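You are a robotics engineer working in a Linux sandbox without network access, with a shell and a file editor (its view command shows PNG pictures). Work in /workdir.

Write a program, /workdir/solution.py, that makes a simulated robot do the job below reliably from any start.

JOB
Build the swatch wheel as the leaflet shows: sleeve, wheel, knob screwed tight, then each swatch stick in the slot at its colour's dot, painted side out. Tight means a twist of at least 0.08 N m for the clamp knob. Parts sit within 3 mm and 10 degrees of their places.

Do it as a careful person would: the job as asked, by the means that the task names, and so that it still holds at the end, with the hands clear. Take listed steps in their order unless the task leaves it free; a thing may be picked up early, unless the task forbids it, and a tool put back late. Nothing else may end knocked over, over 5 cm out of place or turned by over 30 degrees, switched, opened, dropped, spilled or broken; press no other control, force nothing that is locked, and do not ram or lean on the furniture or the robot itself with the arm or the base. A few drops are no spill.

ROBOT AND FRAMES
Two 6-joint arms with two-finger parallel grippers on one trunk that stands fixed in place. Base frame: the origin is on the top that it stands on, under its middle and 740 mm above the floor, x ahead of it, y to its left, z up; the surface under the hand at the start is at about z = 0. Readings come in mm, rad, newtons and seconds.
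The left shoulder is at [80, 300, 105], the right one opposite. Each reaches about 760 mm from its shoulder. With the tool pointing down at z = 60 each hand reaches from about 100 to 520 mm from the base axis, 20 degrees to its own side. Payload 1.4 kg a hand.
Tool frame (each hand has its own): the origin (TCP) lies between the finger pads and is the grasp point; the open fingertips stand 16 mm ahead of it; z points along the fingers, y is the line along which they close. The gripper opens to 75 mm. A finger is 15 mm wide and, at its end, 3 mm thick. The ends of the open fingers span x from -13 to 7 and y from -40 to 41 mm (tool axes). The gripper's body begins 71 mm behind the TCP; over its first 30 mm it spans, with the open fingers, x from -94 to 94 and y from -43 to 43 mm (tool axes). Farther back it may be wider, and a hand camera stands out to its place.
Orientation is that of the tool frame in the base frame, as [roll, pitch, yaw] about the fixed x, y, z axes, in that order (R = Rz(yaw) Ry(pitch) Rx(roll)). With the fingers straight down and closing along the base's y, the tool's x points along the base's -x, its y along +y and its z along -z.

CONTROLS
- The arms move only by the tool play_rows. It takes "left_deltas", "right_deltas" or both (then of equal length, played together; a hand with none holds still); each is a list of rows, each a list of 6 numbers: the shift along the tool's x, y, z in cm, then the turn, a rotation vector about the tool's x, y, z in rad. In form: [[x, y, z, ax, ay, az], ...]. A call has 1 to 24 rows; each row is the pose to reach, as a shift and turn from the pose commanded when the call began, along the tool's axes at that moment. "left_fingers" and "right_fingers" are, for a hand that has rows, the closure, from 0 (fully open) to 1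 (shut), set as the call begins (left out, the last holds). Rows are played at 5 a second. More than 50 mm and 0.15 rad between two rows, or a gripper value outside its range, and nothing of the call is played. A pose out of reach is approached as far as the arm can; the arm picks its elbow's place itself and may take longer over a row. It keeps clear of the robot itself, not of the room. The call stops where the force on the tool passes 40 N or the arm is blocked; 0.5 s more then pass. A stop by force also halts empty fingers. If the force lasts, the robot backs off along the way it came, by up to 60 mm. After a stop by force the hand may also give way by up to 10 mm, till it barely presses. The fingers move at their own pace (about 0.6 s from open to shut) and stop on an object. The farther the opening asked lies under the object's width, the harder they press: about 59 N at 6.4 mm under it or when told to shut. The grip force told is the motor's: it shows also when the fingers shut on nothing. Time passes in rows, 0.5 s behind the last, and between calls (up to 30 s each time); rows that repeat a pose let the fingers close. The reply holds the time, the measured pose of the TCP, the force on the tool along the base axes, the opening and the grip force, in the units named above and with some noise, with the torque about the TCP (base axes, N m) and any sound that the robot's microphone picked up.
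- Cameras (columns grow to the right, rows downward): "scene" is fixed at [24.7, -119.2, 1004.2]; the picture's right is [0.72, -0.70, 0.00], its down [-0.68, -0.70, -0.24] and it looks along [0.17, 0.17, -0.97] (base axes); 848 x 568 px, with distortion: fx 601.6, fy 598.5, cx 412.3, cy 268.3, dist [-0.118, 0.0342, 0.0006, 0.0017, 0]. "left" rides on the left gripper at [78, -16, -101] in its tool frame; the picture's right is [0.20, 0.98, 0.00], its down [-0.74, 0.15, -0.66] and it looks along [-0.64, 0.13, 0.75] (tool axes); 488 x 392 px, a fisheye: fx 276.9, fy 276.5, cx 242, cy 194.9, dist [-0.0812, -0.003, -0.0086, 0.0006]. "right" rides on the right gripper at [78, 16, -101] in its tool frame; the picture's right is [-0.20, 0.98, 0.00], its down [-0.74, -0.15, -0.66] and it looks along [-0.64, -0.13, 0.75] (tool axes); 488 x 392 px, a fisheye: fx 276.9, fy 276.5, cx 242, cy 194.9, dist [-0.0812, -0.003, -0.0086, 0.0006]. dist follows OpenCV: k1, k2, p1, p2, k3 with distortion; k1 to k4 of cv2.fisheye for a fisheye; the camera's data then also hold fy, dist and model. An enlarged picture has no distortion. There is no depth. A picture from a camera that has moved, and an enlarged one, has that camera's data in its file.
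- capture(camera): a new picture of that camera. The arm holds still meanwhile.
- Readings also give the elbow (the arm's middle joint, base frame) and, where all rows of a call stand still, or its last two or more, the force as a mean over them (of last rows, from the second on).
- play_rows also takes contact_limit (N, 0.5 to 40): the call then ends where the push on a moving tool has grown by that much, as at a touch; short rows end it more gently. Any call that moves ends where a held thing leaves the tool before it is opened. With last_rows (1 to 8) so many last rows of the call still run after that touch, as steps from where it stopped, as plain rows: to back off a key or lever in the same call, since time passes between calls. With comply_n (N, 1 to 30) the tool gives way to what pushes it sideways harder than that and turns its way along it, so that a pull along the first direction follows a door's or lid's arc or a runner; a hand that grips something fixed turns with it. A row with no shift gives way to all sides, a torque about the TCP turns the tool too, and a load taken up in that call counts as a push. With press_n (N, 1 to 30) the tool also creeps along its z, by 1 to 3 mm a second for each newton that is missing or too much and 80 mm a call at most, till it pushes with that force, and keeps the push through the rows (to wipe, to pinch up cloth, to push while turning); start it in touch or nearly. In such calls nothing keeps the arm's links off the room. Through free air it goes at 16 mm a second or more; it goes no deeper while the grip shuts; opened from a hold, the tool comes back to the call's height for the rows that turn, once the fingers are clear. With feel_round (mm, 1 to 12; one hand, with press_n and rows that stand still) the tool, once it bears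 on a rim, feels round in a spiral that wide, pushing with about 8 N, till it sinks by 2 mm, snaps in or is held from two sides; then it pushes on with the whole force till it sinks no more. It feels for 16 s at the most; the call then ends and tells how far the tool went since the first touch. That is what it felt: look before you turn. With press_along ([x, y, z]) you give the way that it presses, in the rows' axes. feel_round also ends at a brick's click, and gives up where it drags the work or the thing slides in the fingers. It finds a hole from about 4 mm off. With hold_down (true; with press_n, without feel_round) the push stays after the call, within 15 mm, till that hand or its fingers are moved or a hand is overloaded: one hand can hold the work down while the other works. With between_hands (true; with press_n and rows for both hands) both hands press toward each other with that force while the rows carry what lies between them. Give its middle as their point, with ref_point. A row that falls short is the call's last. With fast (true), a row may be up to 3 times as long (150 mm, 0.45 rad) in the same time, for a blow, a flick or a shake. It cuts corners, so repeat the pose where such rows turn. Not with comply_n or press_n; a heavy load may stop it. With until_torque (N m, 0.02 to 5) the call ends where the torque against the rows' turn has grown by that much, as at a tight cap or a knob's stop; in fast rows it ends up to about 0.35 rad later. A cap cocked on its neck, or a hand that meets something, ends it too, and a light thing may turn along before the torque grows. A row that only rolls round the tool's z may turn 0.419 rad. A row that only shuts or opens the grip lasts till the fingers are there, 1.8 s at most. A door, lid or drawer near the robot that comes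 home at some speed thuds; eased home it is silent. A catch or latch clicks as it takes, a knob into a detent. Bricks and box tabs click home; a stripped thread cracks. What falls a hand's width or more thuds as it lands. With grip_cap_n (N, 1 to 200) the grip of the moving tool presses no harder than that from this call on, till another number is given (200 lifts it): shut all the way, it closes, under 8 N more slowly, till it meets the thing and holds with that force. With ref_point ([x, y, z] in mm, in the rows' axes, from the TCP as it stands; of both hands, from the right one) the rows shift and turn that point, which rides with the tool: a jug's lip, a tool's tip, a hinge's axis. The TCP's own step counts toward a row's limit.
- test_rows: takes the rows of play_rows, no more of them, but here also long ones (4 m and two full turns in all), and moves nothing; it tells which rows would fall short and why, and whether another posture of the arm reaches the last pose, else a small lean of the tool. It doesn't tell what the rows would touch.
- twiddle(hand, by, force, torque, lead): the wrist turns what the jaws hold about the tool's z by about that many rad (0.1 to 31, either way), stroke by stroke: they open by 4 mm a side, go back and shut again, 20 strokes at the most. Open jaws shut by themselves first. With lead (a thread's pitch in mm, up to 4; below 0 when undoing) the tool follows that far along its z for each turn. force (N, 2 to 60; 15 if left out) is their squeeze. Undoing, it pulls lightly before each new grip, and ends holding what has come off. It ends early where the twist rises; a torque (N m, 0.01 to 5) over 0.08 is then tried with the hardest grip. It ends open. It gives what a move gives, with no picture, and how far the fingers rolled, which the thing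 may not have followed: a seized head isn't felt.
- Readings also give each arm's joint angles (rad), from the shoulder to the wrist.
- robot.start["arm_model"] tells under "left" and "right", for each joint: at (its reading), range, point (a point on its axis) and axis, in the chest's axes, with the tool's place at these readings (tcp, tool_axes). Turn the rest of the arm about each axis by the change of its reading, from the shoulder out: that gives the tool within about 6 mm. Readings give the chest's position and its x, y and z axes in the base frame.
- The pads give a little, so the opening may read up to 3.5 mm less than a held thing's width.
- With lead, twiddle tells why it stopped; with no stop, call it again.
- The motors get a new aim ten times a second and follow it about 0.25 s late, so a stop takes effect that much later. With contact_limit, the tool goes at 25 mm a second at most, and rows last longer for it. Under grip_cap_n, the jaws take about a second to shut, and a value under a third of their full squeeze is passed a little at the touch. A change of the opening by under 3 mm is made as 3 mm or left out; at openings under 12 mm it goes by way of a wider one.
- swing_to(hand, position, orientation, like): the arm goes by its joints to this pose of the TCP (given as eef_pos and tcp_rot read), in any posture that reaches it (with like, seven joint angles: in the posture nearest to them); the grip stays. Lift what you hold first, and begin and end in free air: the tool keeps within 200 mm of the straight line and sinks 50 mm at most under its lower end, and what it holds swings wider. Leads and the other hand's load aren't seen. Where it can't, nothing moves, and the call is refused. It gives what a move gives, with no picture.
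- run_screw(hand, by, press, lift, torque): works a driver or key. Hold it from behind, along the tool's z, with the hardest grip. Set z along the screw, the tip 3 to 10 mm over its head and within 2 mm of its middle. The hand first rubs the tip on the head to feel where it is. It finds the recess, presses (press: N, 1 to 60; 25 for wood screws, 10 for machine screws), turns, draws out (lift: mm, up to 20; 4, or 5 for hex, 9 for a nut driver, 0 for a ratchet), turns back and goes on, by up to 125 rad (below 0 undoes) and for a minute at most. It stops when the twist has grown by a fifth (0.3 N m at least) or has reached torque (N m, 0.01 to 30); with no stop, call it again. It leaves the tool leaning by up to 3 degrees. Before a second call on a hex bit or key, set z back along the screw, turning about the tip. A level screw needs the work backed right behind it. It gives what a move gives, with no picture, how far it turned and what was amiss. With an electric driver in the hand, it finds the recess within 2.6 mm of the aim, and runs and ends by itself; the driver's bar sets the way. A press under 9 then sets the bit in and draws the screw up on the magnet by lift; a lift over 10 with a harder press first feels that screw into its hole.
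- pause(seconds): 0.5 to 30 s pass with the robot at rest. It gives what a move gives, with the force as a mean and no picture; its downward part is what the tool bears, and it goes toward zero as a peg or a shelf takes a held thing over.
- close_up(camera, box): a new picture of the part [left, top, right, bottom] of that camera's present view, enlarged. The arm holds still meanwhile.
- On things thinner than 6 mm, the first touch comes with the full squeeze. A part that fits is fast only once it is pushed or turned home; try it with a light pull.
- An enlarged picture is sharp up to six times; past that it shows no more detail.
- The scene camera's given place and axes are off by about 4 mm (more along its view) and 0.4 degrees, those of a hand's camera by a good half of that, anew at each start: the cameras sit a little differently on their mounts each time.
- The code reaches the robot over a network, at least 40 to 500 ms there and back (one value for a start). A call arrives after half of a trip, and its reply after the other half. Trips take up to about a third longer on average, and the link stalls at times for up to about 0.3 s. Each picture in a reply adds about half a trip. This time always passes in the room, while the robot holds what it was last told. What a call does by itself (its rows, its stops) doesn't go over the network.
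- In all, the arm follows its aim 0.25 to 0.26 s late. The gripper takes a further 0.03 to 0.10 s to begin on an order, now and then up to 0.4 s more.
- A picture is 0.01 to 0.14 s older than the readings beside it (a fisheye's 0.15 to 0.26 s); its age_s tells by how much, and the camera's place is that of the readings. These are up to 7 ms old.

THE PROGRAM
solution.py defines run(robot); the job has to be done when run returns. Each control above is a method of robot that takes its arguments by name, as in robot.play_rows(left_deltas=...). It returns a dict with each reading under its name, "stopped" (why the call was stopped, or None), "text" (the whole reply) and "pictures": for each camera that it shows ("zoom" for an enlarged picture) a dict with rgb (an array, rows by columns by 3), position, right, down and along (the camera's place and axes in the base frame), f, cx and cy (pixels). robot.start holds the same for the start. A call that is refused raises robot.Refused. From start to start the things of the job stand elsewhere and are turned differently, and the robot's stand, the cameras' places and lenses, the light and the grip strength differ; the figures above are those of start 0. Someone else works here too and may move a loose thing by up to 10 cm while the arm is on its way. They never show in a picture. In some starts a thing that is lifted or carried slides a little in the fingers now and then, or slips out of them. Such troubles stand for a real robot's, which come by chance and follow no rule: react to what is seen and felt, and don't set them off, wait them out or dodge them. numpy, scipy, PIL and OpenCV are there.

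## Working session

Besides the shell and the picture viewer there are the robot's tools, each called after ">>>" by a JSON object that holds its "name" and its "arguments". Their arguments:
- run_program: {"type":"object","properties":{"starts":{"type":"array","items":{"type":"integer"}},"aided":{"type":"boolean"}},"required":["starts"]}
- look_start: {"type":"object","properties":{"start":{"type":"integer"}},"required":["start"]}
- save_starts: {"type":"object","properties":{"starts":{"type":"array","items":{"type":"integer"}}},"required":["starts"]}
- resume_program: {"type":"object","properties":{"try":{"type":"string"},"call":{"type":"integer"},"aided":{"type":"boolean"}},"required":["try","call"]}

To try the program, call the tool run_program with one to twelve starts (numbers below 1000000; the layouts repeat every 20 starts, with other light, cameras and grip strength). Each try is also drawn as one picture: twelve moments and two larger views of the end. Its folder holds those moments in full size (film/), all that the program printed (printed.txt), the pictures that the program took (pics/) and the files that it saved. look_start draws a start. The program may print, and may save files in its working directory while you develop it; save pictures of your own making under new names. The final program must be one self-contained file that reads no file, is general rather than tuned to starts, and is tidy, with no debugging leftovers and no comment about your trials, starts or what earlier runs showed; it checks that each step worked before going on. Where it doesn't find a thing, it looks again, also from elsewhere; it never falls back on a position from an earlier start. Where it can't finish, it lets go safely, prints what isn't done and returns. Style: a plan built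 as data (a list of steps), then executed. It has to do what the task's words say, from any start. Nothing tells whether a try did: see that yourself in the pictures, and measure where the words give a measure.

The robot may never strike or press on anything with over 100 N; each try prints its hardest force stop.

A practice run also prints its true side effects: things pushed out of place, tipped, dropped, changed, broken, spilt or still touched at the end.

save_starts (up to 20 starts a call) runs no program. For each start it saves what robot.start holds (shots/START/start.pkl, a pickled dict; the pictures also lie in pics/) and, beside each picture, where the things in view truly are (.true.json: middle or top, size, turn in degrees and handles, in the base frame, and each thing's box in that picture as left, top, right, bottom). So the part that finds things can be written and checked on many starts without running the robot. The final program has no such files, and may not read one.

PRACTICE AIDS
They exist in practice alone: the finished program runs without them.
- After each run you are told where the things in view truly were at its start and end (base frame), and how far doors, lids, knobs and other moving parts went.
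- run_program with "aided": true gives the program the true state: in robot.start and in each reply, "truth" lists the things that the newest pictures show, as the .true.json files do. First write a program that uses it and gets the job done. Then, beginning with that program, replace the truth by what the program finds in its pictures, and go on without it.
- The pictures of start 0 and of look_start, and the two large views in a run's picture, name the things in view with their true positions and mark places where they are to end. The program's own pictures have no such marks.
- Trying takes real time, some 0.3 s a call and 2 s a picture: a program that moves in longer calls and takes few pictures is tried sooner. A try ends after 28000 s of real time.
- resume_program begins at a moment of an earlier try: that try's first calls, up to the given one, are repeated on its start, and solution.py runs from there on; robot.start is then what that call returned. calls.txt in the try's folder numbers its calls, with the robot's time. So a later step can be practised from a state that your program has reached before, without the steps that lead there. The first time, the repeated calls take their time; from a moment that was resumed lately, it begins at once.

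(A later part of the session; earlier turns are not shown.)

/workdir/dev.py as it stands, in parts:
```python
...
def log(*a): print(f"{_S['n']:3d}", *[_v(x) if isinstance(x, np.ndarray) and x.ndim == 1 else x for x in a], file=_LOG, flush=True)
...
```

View /workdir/tmp/a.png

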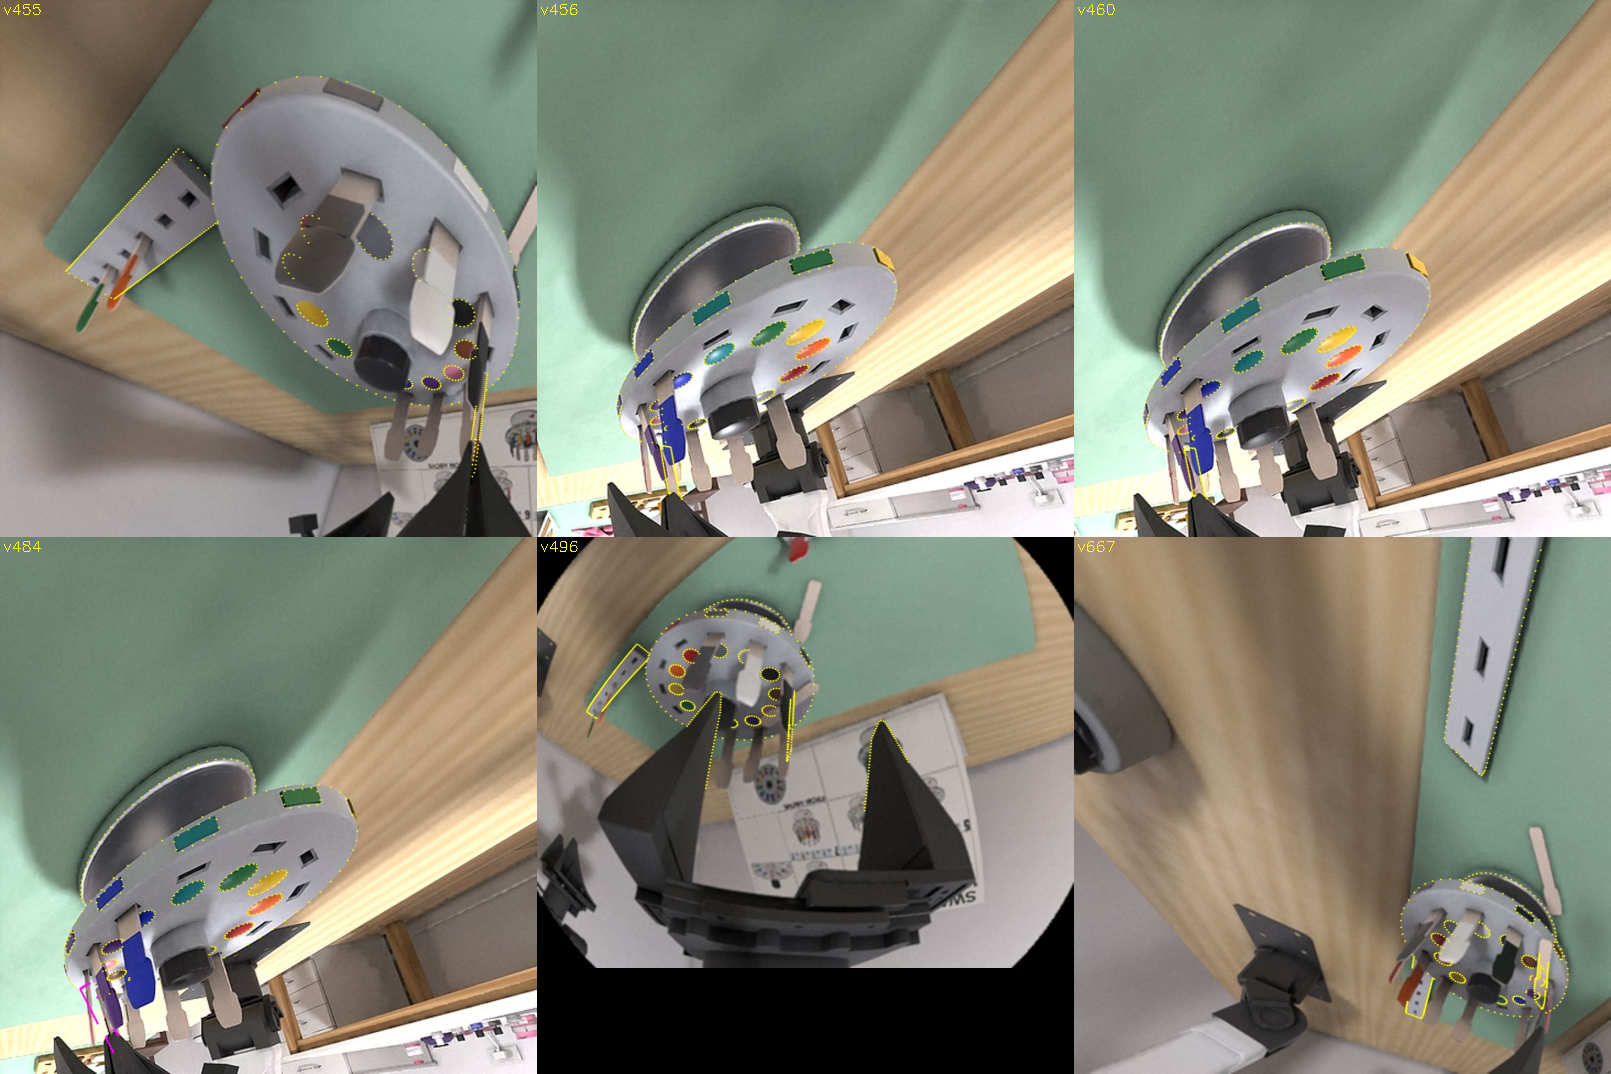

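```bash
cd /workdir && cat > tmp/firstm.py <<'E'
import re,glob,sys,numpy as np
np.set_printoptions(precision=1,suppress=True,linewidth=200)
rows=[]
for f in sorted(sum((glob.glob(f'/workdir/runs/{r}_*/log.txt') for r in sys.argv[1:]),[])):
    L=open(f).read().split('\n'); s=f.split('/')[-2]
    for i,l in enumerate(L):
        if 'PLAN seat' in l and 'NONE' not in l:
            pics=0; got=[]
            for m in L[i+1:i+30]:
                if 'PIC' in m: pics+=1
                if pics>2 or 'SETBACK' in m: break
                g=re.match(r'\s*(\d+)\s+(ok|FAIL) (\w+) n(\d+) s([\d.]+) x(\d+) \[(.*)\]',m)
                if g and g[3] not in('rack','foot','finger') and (g[3]!='wheel' or 'foot goal' in l and False): got.append((pics,g[2],g[3],int(g[4]),float(g[5]),np.array(g[7].split(),float),int(g[1])))
            if got: rows.append((s,got))
st=[(s,g) for s,g in rows if g[0][2] not in('sleeve','knob')]
tot=np.array([sum(x[5] for x in g if x[1]=='ok')+np.zeros(6) for s,g in st]); print(len(st),'total step sd',tot.std(0),'mad',1.48*np.median(abs(tot),0))
for (s,g),t in zip(st,tot):
    if abs(t[1])>3 or abs(t[2])>3 or any(x[1]=='FAIL' for x in g) or min(x[4] for x in g)<.62: print(s,g[0][6],g[0][2],t,[(x[1],x[3],x[4]) for x in g])
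import collections
w=collections.defaultdict(list)
for s,g in st: w[g[0][2]].append((g[0][3],g[-1][3],g[0][4],g[-1][4]))
for k,v in w.items(): print(k,np.min(v,0)*[1,1,100,100],np.median(v,0)*[1,1,100,100])
for s,g in rows:
    if g[0][2] in('sleeve','knob') and (any(x[1]=='FAIL' for x in g) or abs(g[0][5]).max()>3): print(s,[(x[6],x[1],x[2],x[3],x[4],x[5]) for x in g])
E
python3 tmp/firstm.py 018 021
```

```text
186 total step sd [0.8 1.2 1.1 1.1 0.6 2.7] mad [0.7 0.9 0.9 0.9 0.4 2.1]
018_start27 334 teal [-1.   1.5 -7.3  1.6  0.6 -1.8] [('ok', 96, 0.83), ('FAIL', 94, 0.72), ('ok', 100, 0.64)]
018_start27 365 grey [ 1.5 -1.4  0.9  0.  -1.   0.3] [('ok', 120, 0.86), ('ok', 100, 0.59)]
018_start27 470 brown [-3.2 -3.9  1.5 -3.4  3.1  0.2] [('ok', 67, 0.86), ('ok', 88, 0.8)]
018_start30 220 purple [ 0.1  1.2  0.9  2.1 -0.7  1.7] [('ok', 94, 0.89), ('ok', 84, 0.59)]
018_start32 250 blue [ 0.2 -2.8 -2.6 -1.5  1.4 -0.2] [('ok', 110, 0.87), ('ok', 91, 0.57)]
018_start32 315 blue [ 0.5  1.5 -1.6  0.9 -0.1 -1.1] [('ok', 113, 0.88), ('ok', 98, 0.49)]
018_start32 377 blue [ 0.4  5.4  0.3  3.9 -0.8 -0.1] [('ok', 110, 0.88), ('ok', 117, 0.86)]
018_start32 431 teal [ 1.7 -0.4  0.5 -3.2 -0.7  6. ] [('ok', 125, 0.85), ('FAIL', 112, 0.82), ('ok', 106, 0.84)]
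018_start32 747 yellow [-0.1  0.1  0.3 -0.8  0.1 -1.7] [('ok', 122, 0.72), ('FAIL', 104, 0.65), ('ok', 100, 0.7)]
018_start36 532 yellow [ 3.   2.2  1.5  1.3 -2.2  6.3] [('ok', 125, 0.87), ('FAIL', 112, 0.75), ('ok', 104, 0.8)]
018_start37 498 brown [ 0.4  0.   0.1 -0.4  0.2  4.2] [('FAIL', 67, 0.4), ('ok', 80, 0.86), ('ok', 77, 0.92)]
021_start40 507 green [ 0.2  2.6  1.1 -0.7 -0.6  4.2] [('ok', 122, 0.78), ('FAIL', 108, 0.82), ('ok', 98, 0.82)]
021_start44 381 teal [-0.3  0.1 -0.3  0.9  0.1 -1.3] [('ok', 98, 0.8), ('ok', 92, 0.58)]
021_start44 519 brown [ 0.   3.9  1.4  1.2 -0.1 -4.6] [('ok', 103, 0.77), ('ok', 102, 0.81)]
021_start45 377 teal [ 0.4 -0.5 -0.9 -0.4 -0.3 -1.1] [('ok', 93, 0.92), ('ok', 91, 0.61)]
pink [85. 72. 73. 81.] [90. 78. 79. 92.]
purple [79. 80. 83. 59.] [94.  85.  88.  78.5]
blue [90. 82. 71. 49.] [111.5  96.5  84.   75.5]
teal [87. 86. 62. 58.] [ 98. 106.  83.  82.]
grey [64. 67. 79. 59.] [120.  84.  85.  95.]
white [54. 97. 75. 68.] [120.  104.   91.5  74. ]
black [58. 84. 63. 63.] [89.5 90.  81.  89. ]
brown [54. 73. 40. 69.] [74. 88. 86. 89.]
green [115.  98.  67.  76.] [121.  106.   75.   80.5]
yellow [117.  96.  66.  67.] [122. 102.  78.  75.]
orange [84. 83. 75. 68.] [114.  102.   81.5  83. ]
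red [57. 96. 67. 77.] [120.  99.  82.  90.]
018_start32 [(29, 'ok', 'sleeve', 41, 0.71, array([ 0.3, -0.6, -4.5, -6.2,  1.2,  0. ])), (30, 'FAIL', 'sleeve', 39, 0.62, array([-2.2, -4.2,  3.3, -4.5,  2.6,  0. ])), (30, 'ok', 'sleeve', 41, 0.98, array([ 0. , -5.5,  3.1,  3.4, -2.8, -0. ]))]
021_start41 [(27, 'ok', 'sleeve', 47, 0.77, array([-2.1, -0.2,  0.8, -1.9,  1.8, -0. ])), (28, 'FAIL', 'sleeve', 39, 0.43, array([-3.3, -1.2,  0.7,  0.1,  0.6,  0. ])), (28, 'FAIL', 'sleeve', 40, 0.52, array([10.2,  0.4, -7.6,  0.6, -2.7,  0. ]))]
021_start41 [(46, 'ok', 'sleeve', 47, 0.59, array([-7.8, -1.5, -4.4, -1.7,  3.6, -0. ])), (47, 'FAIL', 'sleeve', 42, 0.24, array([-1.6,  1.1, -0. , -0.5, -2.1, -0. ])), (47, 'FAIL', 'sleeve', 41, 0.51, array([-7.1,  0.1,  5.6, -0.8, -5.8,  0. ]))]
021_start45 [(73, 'ok', 'sleeve', 42, 0.96, array([ 3.2, -1.3,  1.3, -0.2,  0.2, -0. ])), (74, 'ok', 'sleeve', 43, 0.58, array([ 2.9, -0.7,  0.5, -0. ,  0.3,  0. ]))]
```

```bash
cd /workdir && ls && wc -l src/*.py dev.py && cat build.sh && cat src/a_*.py src/b_*.py src/c_*.py
```

```text
an1.py
an2.py
an3.py
an4.py
ba.py
baf.py
bak
build.sh
cal1.pkl
cal1.py
cal2.py
cal3.py
cal4.py
dev.py
ed.py
ex1.py
ex2.py
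ex3.py
ex4.py
ex5.py
explore_base.py
feas.py
inj.py
kin0.py
mkres.py
mock.py
mont.py
off.py
pics
pl1.py
rep1.py
res.py
runs
shots
solution.py
src
st1.py
start0
t1.py
t2.py
t3.py
tmp
tr.py
v0.py
view
vt.py
   115 src/a_geometry.py
   172 src/b_shapes.py
   173 src/c_belief.py
   235 src/d_vision.py
   200 src/e_arm.py
    80 src/f0_parts.py
   194 src/f1_bench.py
   193 src/f2_scout.py
   124 src/g0_planner.py
   316 src/h_job.py
    27 src/i_plan.py
   168 dev.py
  1997 total
#!/bin/bash
# build.sh [extra.py]: dev build;  build.sh final: clean build
cd /workdir
if [ "$1" = final ]; then cat src/*.py | cat -s > /dev/null; python3 - <<'PY'
import glob,re
s=''.join(open(f).read() for f in sorted(glob.glob('src/*.py')))
s=re.sub(r'\n{4,}','\n\n\n',s).rstrip()+'\n'
open('solution.py','w').write(s)
PY
else cat src/*.py $1 dev.py > solution.py; fi
python3 -c "import ast;ast.parse(open('solution.py').read())"; wc -l solution.py
"""Builds the swatch wheel: sleeve, wheel, knob screwed tight, then the twelve swatch sticks.

The hand cameras fit models of the parts to the edges in their pictures. One Kalman filter turns
these fits into the places of the parts and into the errors of both arms and cameras. Lengths are
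in mm, angles in rad, poses are 4 x 4 matrices, and a twist is a shift followed by a turn.
"""
from collections import namedtuple
from contextlib import suppress
from itertools import accumulate

import cv2
import numpy as np
from numpy.linalg import inv, norm
from scipy.optimize import linear_sum_assignment
from scipy.spatial import ConvexHull
from scipy.spatial.transform import Rotation

DEG = np.pi / 180
X, Y, Z = np.eye(3)


class Setback(Exception):
    """A step has not worked."""


class Stop(Setback):
    """The robot has ended a move early."""


# ---------------------------------------------------------------------------------------- geometry

def unit(v):
    return v / (norm(v, axis=-1, keepdims=True) + 1e-12)


def shift(x=0.0, y=0.0, z=0.0):
    offset = np.stack(np.broadcast_arrays(x, y, z), -1)
    pose = np.zeros(offset.shape[:-1] + (4, 4)) + np.eye(4)
    pose[..., :3, 3] = offset
    return pose


def spin(axis, angle):
    """The turn about the x (0), y (1) or z (2) axis."""
    i, j = (axis + 1) % 3, (axis + 2) % 3
    pose = np.zeros(np.shape(angle) + (4, 4)) + np.eye(4)
    pose[..., i, i] = pose[..., j, j] = np.cos(angle)
    pose[..., j, i] = np.sin(angle)
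    pose[..., i, j] = -np.sin(angle)
    return pose


def turns(step, first=0, last=360):
    return spin(2, np.arange(first, last, step) * DEG)


def frame(position, rotation):
    pose = shift(*np.moveaxis(np.asarray(position, float), -1, 0))
    pose[..., :3, :3] = rotation.as_matrix()
    return pose


def twist(x):
    return frame(x[..., :3], Rotation.from_rotvec(x[..., 3:]))


def untwist(pose):
    return np.concatenate([pose[..., :3, 3], Rotation.from_matrix(pose[..., :3, :3]).as_rotvec()], -1)


def adjoint(pose):
    turn = pose[:3, :3]
    return np.block([[turn, np.cross(pose[:3, 3], turn.T).T], [np.zeros((3, 3)), turn]])


def apply(pose, points):
    """The points (n x 3) carried by one pose or by each of many."""
    return points @ np.swapaxes(pose[..., :3, :3], -1, -2) + pose[..., None, :3, 3]


def seen_from(pose, point):
    """One point in the frame of a pose or of each of many."""
    return np.einsum("...ji,...j->...i", pose[..., :3, :3], point - pose[..., :3, 3])


def row_lengths(poses):
    """How many rows of play_rows each step along some paths of the tool takes, with a little to spare."""
    steps = inv(poses[..., :-1, :, :]) @ poses[..., 1:, :, :]
    ways = untwist(steps.reshape(-1, 4, 4)).reshape(steps.shape[:-2] + (6,))
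    return np.maximum(norm(ways[..., :3], axis=-1) / 44, norm(ways[..., 3:], axis=-1) / 0.135)


def grid(*axes):
    return [a.ravel() for a in np.meshgrid(*axes, indexing="ij")]


def pointing(yaw, tilt):
    """The tool with its fingers down, leaning by tilt toward its camera, then turned by yaw."""
    return spin(2, yaw) @ spin(1, np.pi - tilt)


def tilt_of(pose):
    return np.arccos(np.clip(pose[..., 2, 2], -1, 1))


def spread(mm, degrees):
    """Six standard deviations, from one or three each for the shift and the turn."""
    return np.r_[np.ones(3) * mm, np.ones(3) * degrees * DEG]


def scatter(deviations, about=np.eye(4)):
    """The covariance of twists that have these deviations about a frame."""
    root = adjoint(about) * deviations
    return root @ root.T


# ------------------------------------------------------------------------------------------ shapes
# An edge sample has six rows: point, tangent, outward direction, the normals of the two faces that
# meet there, and the colour inside. It shows where just one of the two faces is turned to the eye.

def edge_samples(a, b, outward, normal_a, normal_b, colour, step):
    count = max(1, round(norm(b - a) / step))
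    return [[a + (k + 0.5) / count * (b - a), unit(b - a), outward, normal_a, normal_b, colour]
            for k in range(count)]


def mark(corners, normal, colour, step=4.0):
    """The edge samples of a flat convex patch of colour."""
    corners = np.asarray(corners, float)
    return np.array([sample for a, b in zip(corners, np.roll(corners, -1, 0)) for sample in edge_samples(
        a, b, (a + b) / 2 - corners.mean(0), normal, np.zeros(3), colour, step)])


def circle(radius, z, count=32, x=0.0, y=0.0):
    a = np.arange(count) * 2 * np.pi / count
    radius *= 1 + np.pi ** 2 / 2 / count ** 2
    return np.c_[x + radius * np.cos(a), y + radius * np.sin(a), np.full(count, z)]


def block(x, y, z):
    return np.stack(grid(x, y, z), 1).astype(float)


def rod(radius, bottom, top, count=32, x=0.0, y=0.0):
    return np.vstack([circle(radius, z, count, x, y) for z in (bottom, top)])


class Solid:
    """The convex hull of some corners. Without a colour, its outline is not looked for."""

    def __init__(self, corners, colour=None, step=4.0):
        hull = ConvexHull(corners)
        self.corners = hull.points[hull.vertices]
        self.planes = np.unique(hull.equations.round(4), axis=0)
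        self.centre = (self.corners.min(0) + self.corners.max(0)) / 2
        self.radius = norm(self.corners - self.centre, axis=1).max()
        samples = []
        for face, others in enumerate(hull.neighbors):
            for k, other in enumerate(others):
                n, m = hull.equations[[face, other], :3]
                if other > face and n @ m < 0.9999:
                    a, b = hull.points[np.delete(hull.simplices[face], k)]
                    samples += edge_samples(a, b, n + m, n, m, colour or (0, 0, 0), step)
        samples = np.array(samples)
        self.points = np.vstack([self.corners, samples[:, 0]])
        self.edges = samples if colour else samples[:0]

    def heights(self, points):
        return points @ self.planes[:, :3].T + self.planes[:, 3]

    def hides(self, eye, points):
        """Which of the points lie behind this solid."""
        rays = points - eye
        along = np.clip((self.centre - eye) @ rays.T / (rays ** 2).sum(1), 0, 1)
        hidden = norm(eye + along[:, None] * rays - self.centre, axis=1) < self.radius
        if hidden.any():
            a, b = self.heights(eye) + 0.25, self.heights(points[hidden]) + 0.25
            cut = a / (a - b + 1e-9)
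            enter = np.where(a > 0, np.where(b < 0, cut, 2), 0).max(1)
            hidden[hidden] = (0 < enter) & (enter < np.where((a <= 0) & (b > 0), cut, 1).min(1))
        return hidden


class Shape:
    """Convex solids and the marks on them, with points spread over them for clearance tests."""

    def __init__(self, solids, marks=(), spacing=6.0):
        self.solids = solids
        self.edges = np.vstack([s.edges for s in solids] + list(marks))
        for solid in solids:
            self.edges = self.edges[solid.heights(self.edges[:, 0] + 0.3 * unit(self.edges[:, 2])
                                                  + 0.2 * self.edges[:, 3]).max(1) > -0.05]
        points = np.vstack([s.points for s in solids] + [m[:, 0] for m in marks])
        self.points = points[np.unique(np.round(points / spacing), axis=0, return_index=True)[1]]
        self.centre = (points.min(0) + points.max(0)) / 2
        self.radius = norm(points - self.centre, axis=1).max()
        self.height = points[:, 2].max()


PAINTS = {
    "red": (165, 35, 42), "orange": (205, 90, 35), "yellow": (205, 165, 35), "green": (42, 112, 60),
    "teal": (42, 122, 132), "blue": (38, 52, 175), "purple": (88, 42, 128), "pink": (220, 125, 160),
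    "brown": (112, 62, 42), "black": (40, 38, 40), "white": (212, 205, 205), "grey": (100, 100, 108)}
PLASTIC, STEEL, FELT, BEIGE = (166, 166, 174), (150, 150, 155), (112, 150, 126), (190, 170, 145)
SHADE, RUBBER = (70, 70, 74), (48, 48, 48)

BOARD_TOP, BOARD_SIZE = 8.0, np.array([257.6, 626.6])
FOOT_TOP, POST_SHOULDER, THREAD_START, POST_TOP = 14.0, 97.6, 103.0, 110.0
THREAD_TURNS = 6.5
SLEEVE_HEIGHT, DISC_TOP, HUB_TOP, RACK_TOP, SLOT_FLOOR = 50.0, 14.0, 34.0, 11.0, 3.0
RACKS = shift(-103, np.array([207, -207])) @ spin(2, np.pi)  # on the board
RACK_SLOTS = shift(0, 34.0 * (np.arange(6) - 2.5))
WHEEL_SPOKES = spin(2, np.pi + np.arange(12) * 30 * DEG)
SLOT_RADIUS = 62.0
WHEEL_SLOTS = WHEEL_SPOKES @ shift(SLOT_RADIUS, 0, SLOT_FLOOR)


def board_shape():
    corners = block(*np.outer(BOARD_SIZE / 2 - 9.6, [-1, 1]), [0])
    return Shape([Solid(np.vstack([rod(9.6, -BOARD_TOP, 0, 12, x, y) for x, y, _ in corners]), FELT, 10)])


def foot_shape():
    """The arrow points along -x; the flat of the post faces +x."""
    arrow = [(x, y, z) for x, y in ((-52, 0), (-32, 9), (-32, -9)) for z in (FOOT_TOP + 0.5, 15)]
    post = np.vstack([rod(5.85, FOOT_TOP, 94.5, 24), circle(4.3, POST_SHOULDER, 24)])
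    post[:, 0] = np.minimum(post[:, 0], 4.1)
    return Shape([Solid(rod(54.6, 0, 11, 72), None, 8),
                  Solid(np.vstack([circle(54.6, 11, 72), circle(52, FOOT_TOP, 72)]), STEEL, 8),
                  Solid(arrow, PAINTS["red"], 1.5), Solid(post, STEEL),
                  Solid(np.vstack([rod(2.9, POST_SHOULDER, 108.3, 16), circle(1.8, POST_TOP, 16)]), STEEL, 3)], spacing=8)


def rack_shape():
    return Shape([Solid(block((-11.9, 11.9), (-100.2, 100.2), (0, RACK_TOP)), PLASTIC, 3)], spacing=12)


def wheel_shape():
    """The red dot lies toward -x, as the foot's arrow does."""
    label = np.array([(77.9, -8.1, 3.1), (77.9, 8.1, 3.1), (77.9, 8.1, 12.2), (77.9, -8.1, 12.2)])
    marks = []
    for spoke, paint in zip(WHEEL_SPOKES, PAINTS.values()):
        marks.append(mark(apply(spoke, circle(7.65, 14.6, 20, 47)), Z, paint))
        marks.append(mark(apply(spoke, label), unit(spoke[:3, 0] - 0.4 * Z), paint))
    return Shape([Solid(rod(77.5, 0, DISC_TOP, 60), PLASTIC, 14), Solid(rod(15.7, DISC_TOP, HUB_TOP), None, 8)],
                 marks, 10)


def sleeve_shape():
    return Shape([Solid(rod(10.9, 0, SLEEVE_HEIGHT), (185, 185, 185))])


def knob_shape():
    return Shape([Solid(np.vstack([rod(14.4, 0, 14.8), circle(12.8, 16), circle(6, 18)]), (35, 35, 38), 3)])


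def stick_shape(paint):
    """The origin is at the tip, z runs to the head, and x leaves the painted side."""
    profile = [(48, 7.3), (49.7, 7.9), (62.5, 7.9), (71, 6.2), (73.4, 4.9)]
    outline = np.array([(-1.4, side * half, z) for z, half in profile for side in (-1, 1)])
    rim, dome = outline + 0.3 * X, block([1.4], (-4.2, 4.2), (49, 66))
    stripe = [(1.4, -5.55, 29.3), (1.4, 5.55, 29.3), (1.4, 5.55, 48), (1.4, -5.55, 48)]
    shape = Shape([Solid(block((-1.4, 1.4), (-5.55, 5.55), (0, 48)), BEIGE, 1.5),
                   Solid(np.vstack([outline, rim]), BEIGE, 2.5), Solid(np.vstack([rim, dome]), paint, 2.5)],
                  [mark(stripe, X, paint, 2.5)], 5)
    _, y, z = shape.edges[:, 0].T
    shape.edges = shape.edges[(np.abs(z - 48.5) > 1) | (np.abs(y) > 6)]
    return shape


def finger_shape(side):
    """The origin is in the plane of the pad, with the tool's axes."""
    tip = [(6.1, 0, 16), (6.1, 2.8, 16), (-5.8, 0, 16), (-5.8, 2.8, 16)]
    knuckle = [(6.25, 0.6, -14), (6.25, 8.1, -14), (-31.4, 0.6, -14), (-31.4, 2.5, -14)]
    root = [(6.5, 0, -60), (6.5, 23, -48), (-95, 0, -60), (-92, 2.5, -48), (6.5, 20, -60)]
    shape = Shape([Solid(np.multiply(tip + knuckle, (1, side, 1)), RUBBER, 1.5),
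                   Solid(np.multiply(knuckle + root, (1, side, 1)))], spacing=20)
    shape.edges = shape.edges[shape.edges[:, 0, 2] > -12]
    return shape


def palm_shape(side):
    lens = block((72, 99), (-17 * side - 14, -17 * side + 14), (-124, -96))
    return Shape([Solid(block((-97, 10), (-43, 43), (-85, -58)), None, 20),
                  Solid(rod(33, -200, -85, 12, -44), None, 25),
                  Solid(np.vstack([lens, block([-15], (-8, 8), (-160, -140))]), None, 25)], spacing=20)


# ------------------------------------------------------------------------------------------ belief

class Belief:
    """A Kalman filter over a tree of frames, with six unknowns for each."""

    def __init__(self):
        self.nodes, self.covariance = [], np.zeros((0, 0))

    def add(self, node):
        self.nodes.append(node)
        self.covariance = np.pad(self.covariance, (0, 6))
        return slice(len(self.covariance) - 6, len(self.covariance))

    def fade(self, node, keep, deviations, about=np.eye(4)):
        """Keeps a part of what is known of a node, and adds fresh doubt about a frame in it."""
        self.covariance[node.slot] *= keep
        self.covariance[:, node.slot] *= keep
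        self.covariance[node.slot, node.slot] += scatter(deviations, about)

    def correct(self, jacobian, before, step, after):
        """Takes in that a relative pose has moved by step, its covariance going from before to after."""
        gain = self.covariance @ jacobian.T @ inv(before)
        self.covariance -= gain @ (before - after) @ gain.T
        self.covariance = (self.covariance + self.covariance.T) / 2
        for node in self.nodes:
            node.nudge(gain[node.slot] @ step)


class Node:
    """A frame whose pose in its parent's frame (or else the base frame) is being estimated."""

    def __init__(self, belief, parent=None, local=None, deviations=None):
        self.belief, self.slot = belief, belief.add(self)
        self.parent, self.local = parent, local
        if deviations is not None:
            belief.fade(self, 0, deviations)

    def attach(self, parent, local, deviations, about=np.eye(4)):
        self.parent, self.local = parent, local
        self.belief.fade(self, 0, deviations, about)

    def doubt(self, deviations, about=np.eye(4)):
        self.belief.fade(self, 1, deviations, about)

    @property
    def pose(self):
        return self.parent.pose @ self.local if self.parent else self.local

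    def jacobian(self):
        """How the unknowns move this frame, as twists in the base frame."""
        jacobian = self.parent.jacobian() if self.parent else np.zeros((6, len(self.belief.covariance)))
        jacobian[:, self.slot] = self.columns()
        return jacobian

    def columns(self):
        return adjoint(self.pose)

    def nudge(self, step):
        if self.local is not None:
            self.local = self.local @ twist(step)


class Body(Node):
    """A frame with a shape. Its local pose is None while its place is unknown."""

    def __init__(self, belief, name, shape, *place):
        super().__init__(belief, *place)
        self.name, self.shape = name, shape
        self.freedom = np.ones(6)  # which parts of a twist change its look
        share = max(0.2 / shape.radius, 0.003)
        self.misfit = spread(0.7 * share * shape.radius, share / DEG)  # how far off a fit of the model may be
        self.last_points = np.zeros((0, 3))

    @property
    def known(self):
        return self.local is not None and getattr(self.parent, "known", True)

    @property
    def points(self):
        """Points spread over the body, where it is or where it last was."""
        return apply(self.pose, self.shape.points) if self.known else self.last_points

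    def level(self, pose):
        """The axes of the base frame at the body's middle, as seen from the body when it has this pose."""
        return inv(pose) @ shift(*apply(pose, self.shape.centre[None])[0])

    def forget(self):
        self.parent = self.local = None


class Chain(Node):
    """The six joints of an arm. Its unknowns are the errors of their readings."""

    AXES = (2, 1, 1, 1, 0, 2)
    FLEX = np.array([0, 0.03, 0.11, 0.2, 0.55, 0]) * DEG  # rad per N m
    MASSES = np.array([1.4, 1.0, 0.85, 0.7])  # upper arm, forearm, wrist, gripper

    def __init__(self, belief, model, chest):
        real = [0, 1, 3, 4, 5, 6]
        points, axes = np.array(model["point"])[real] + chest, np.array(model["axis"])[real]
        tool = frame(model["tcp"] + chest, Rotation.from_matrix(np.transpose(model["tool_axes"])))
        wrist = points[5] + axes[5] * (axes[5] @ (points[4] - points[5]))
        root = shift(*points[0, :2], points[1, 2])
        self.offset = norm(points[1, :2] - points[0, :2])
        self.lengths = norm(np.diff([*points[1:4], wrist], axis=0), axis=1)
        self.flange = shift(*-seen_from(tool, wrist))
        self.angles, self.errors = self.inverse(inv(root) @ tool), np.zeros(6)
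        signs = np.sign((self.screws(self.angles)[1] * axes).sum(1))
        travel = np.array(model["range"])[real] - np.array(model["at"])[real, None]
        self.limits = np.sort(self.angles[:, None] + signs[:, None] * travel, axis=1)
        self.root = root
        super().__init__(belief, Node(belief, None, root, spread(4.5, 0.8)), self.forward(self.angles),
                         np.array([0.7, 0.7, 0.9, 2.2, 1.2, 4.0]) * DEG)

    def links(self, angles):
        steps = [np.eye(4), shift(self.offset), *shift(0, 0, self.lengths), np.eye(4)]
        pose, poses = np.eye(4), []
        for k, step in enumerate(steps):
            pose = pose @ step @ spin(self.AXES[k], angles[..., k])
            poses.append(pose)
        return poses

    def forward(self, angles):
        return self.links(angles)[-1] @ self.flange

    def inverse(self, pose):
        """The joint angles with the elbow up; they are not a number where the pose is out of reach."""
        wrist = pose @ inv(self.flange)
        x, y, z = np.moveaxis(wrist[..., :3, 3], -1, 0)
        heading = np.arctan2(y, x)
        local = spin(2, -heading) @ wrist
        pitch = np.arctan2(local[..., 0, 2], local[..., 2, 2]) % (2 * np.pi)
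        sway = -np.arcsin(np.clip(local[..., 1, 2], -1, 1))
        roll = np.arctan2(local[..., 1, 0], local[..., 1, 1])
        upper, fore, hand = self.lengths
        r, h = np.hypot(x, y) - self.offset - hand * np.sin(pitch), z - hand * np.cos(pitch)
        cosine = (r * r + h * h - upper ** 2 - fore ** 2) / (2 * upper * fore)
        elbow = np.arccos(np.where(np.abs(cosine) < 1, cosine, np.nan))
        shoulder = np.arctan2(r, h) - np.arctan2(fore * np.sin(elbow), upper + fore * np.cos(elbow))
        return np.stack([heading, shoulder, elbow, pitch - shoulder - elbow, sway, roll], -1)

    def screws(self, angles):
        links = self.links(angles)
        return (np.stack([link[..., :3, 3] for link in links], -2),
                np.stack([link[..., :3, axis] for link, axis in zip(links, self.AXES)], -2), links[-1])

    def sag(self, angles):
        """How far the links bend under their own weight, as joint angles."""
        points, axes, last = self.screws(angles)
        centres = [points[..., 1:3, :].mean(-2), points[..., 2:4, :].mean(-2), points[..., 4, :],
                   (last @ self.flange @ shift(0, 0, -110))[..., :3, 3]]
        torque = 0
        for mass, centre, joints in zip(self.MASSES, centres, (2, 3, 4, 6)):
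            moment = (np.cross(centre[..., None, :] - points, -9.81e-3 * mass * Z) * axes).sum(-1)
            torque = torque + moment * (np.arange(6) < joints)
        return self.FLEX * torque

    def bent(self, angles):
        return angles + self.errors + self.sag(angles)

    def margin(self, angles):
        room = np.minimum(angles - self.limits[:, 0], self.limits[:, 1] - angles)
        return np.nan_to_num(room.min(-1), nan=-1.0)

    def columns(self):
        points, axes, _ = self.screws(self.bent(self.angles))
        return adjoint(self.parent.pose) @ np.c_[np.cross(points, axes), axes].T

    def nudge(self, step):
        self.errors = self.errors + step
        self.local = self.forward(self.bent(self.angles))
```

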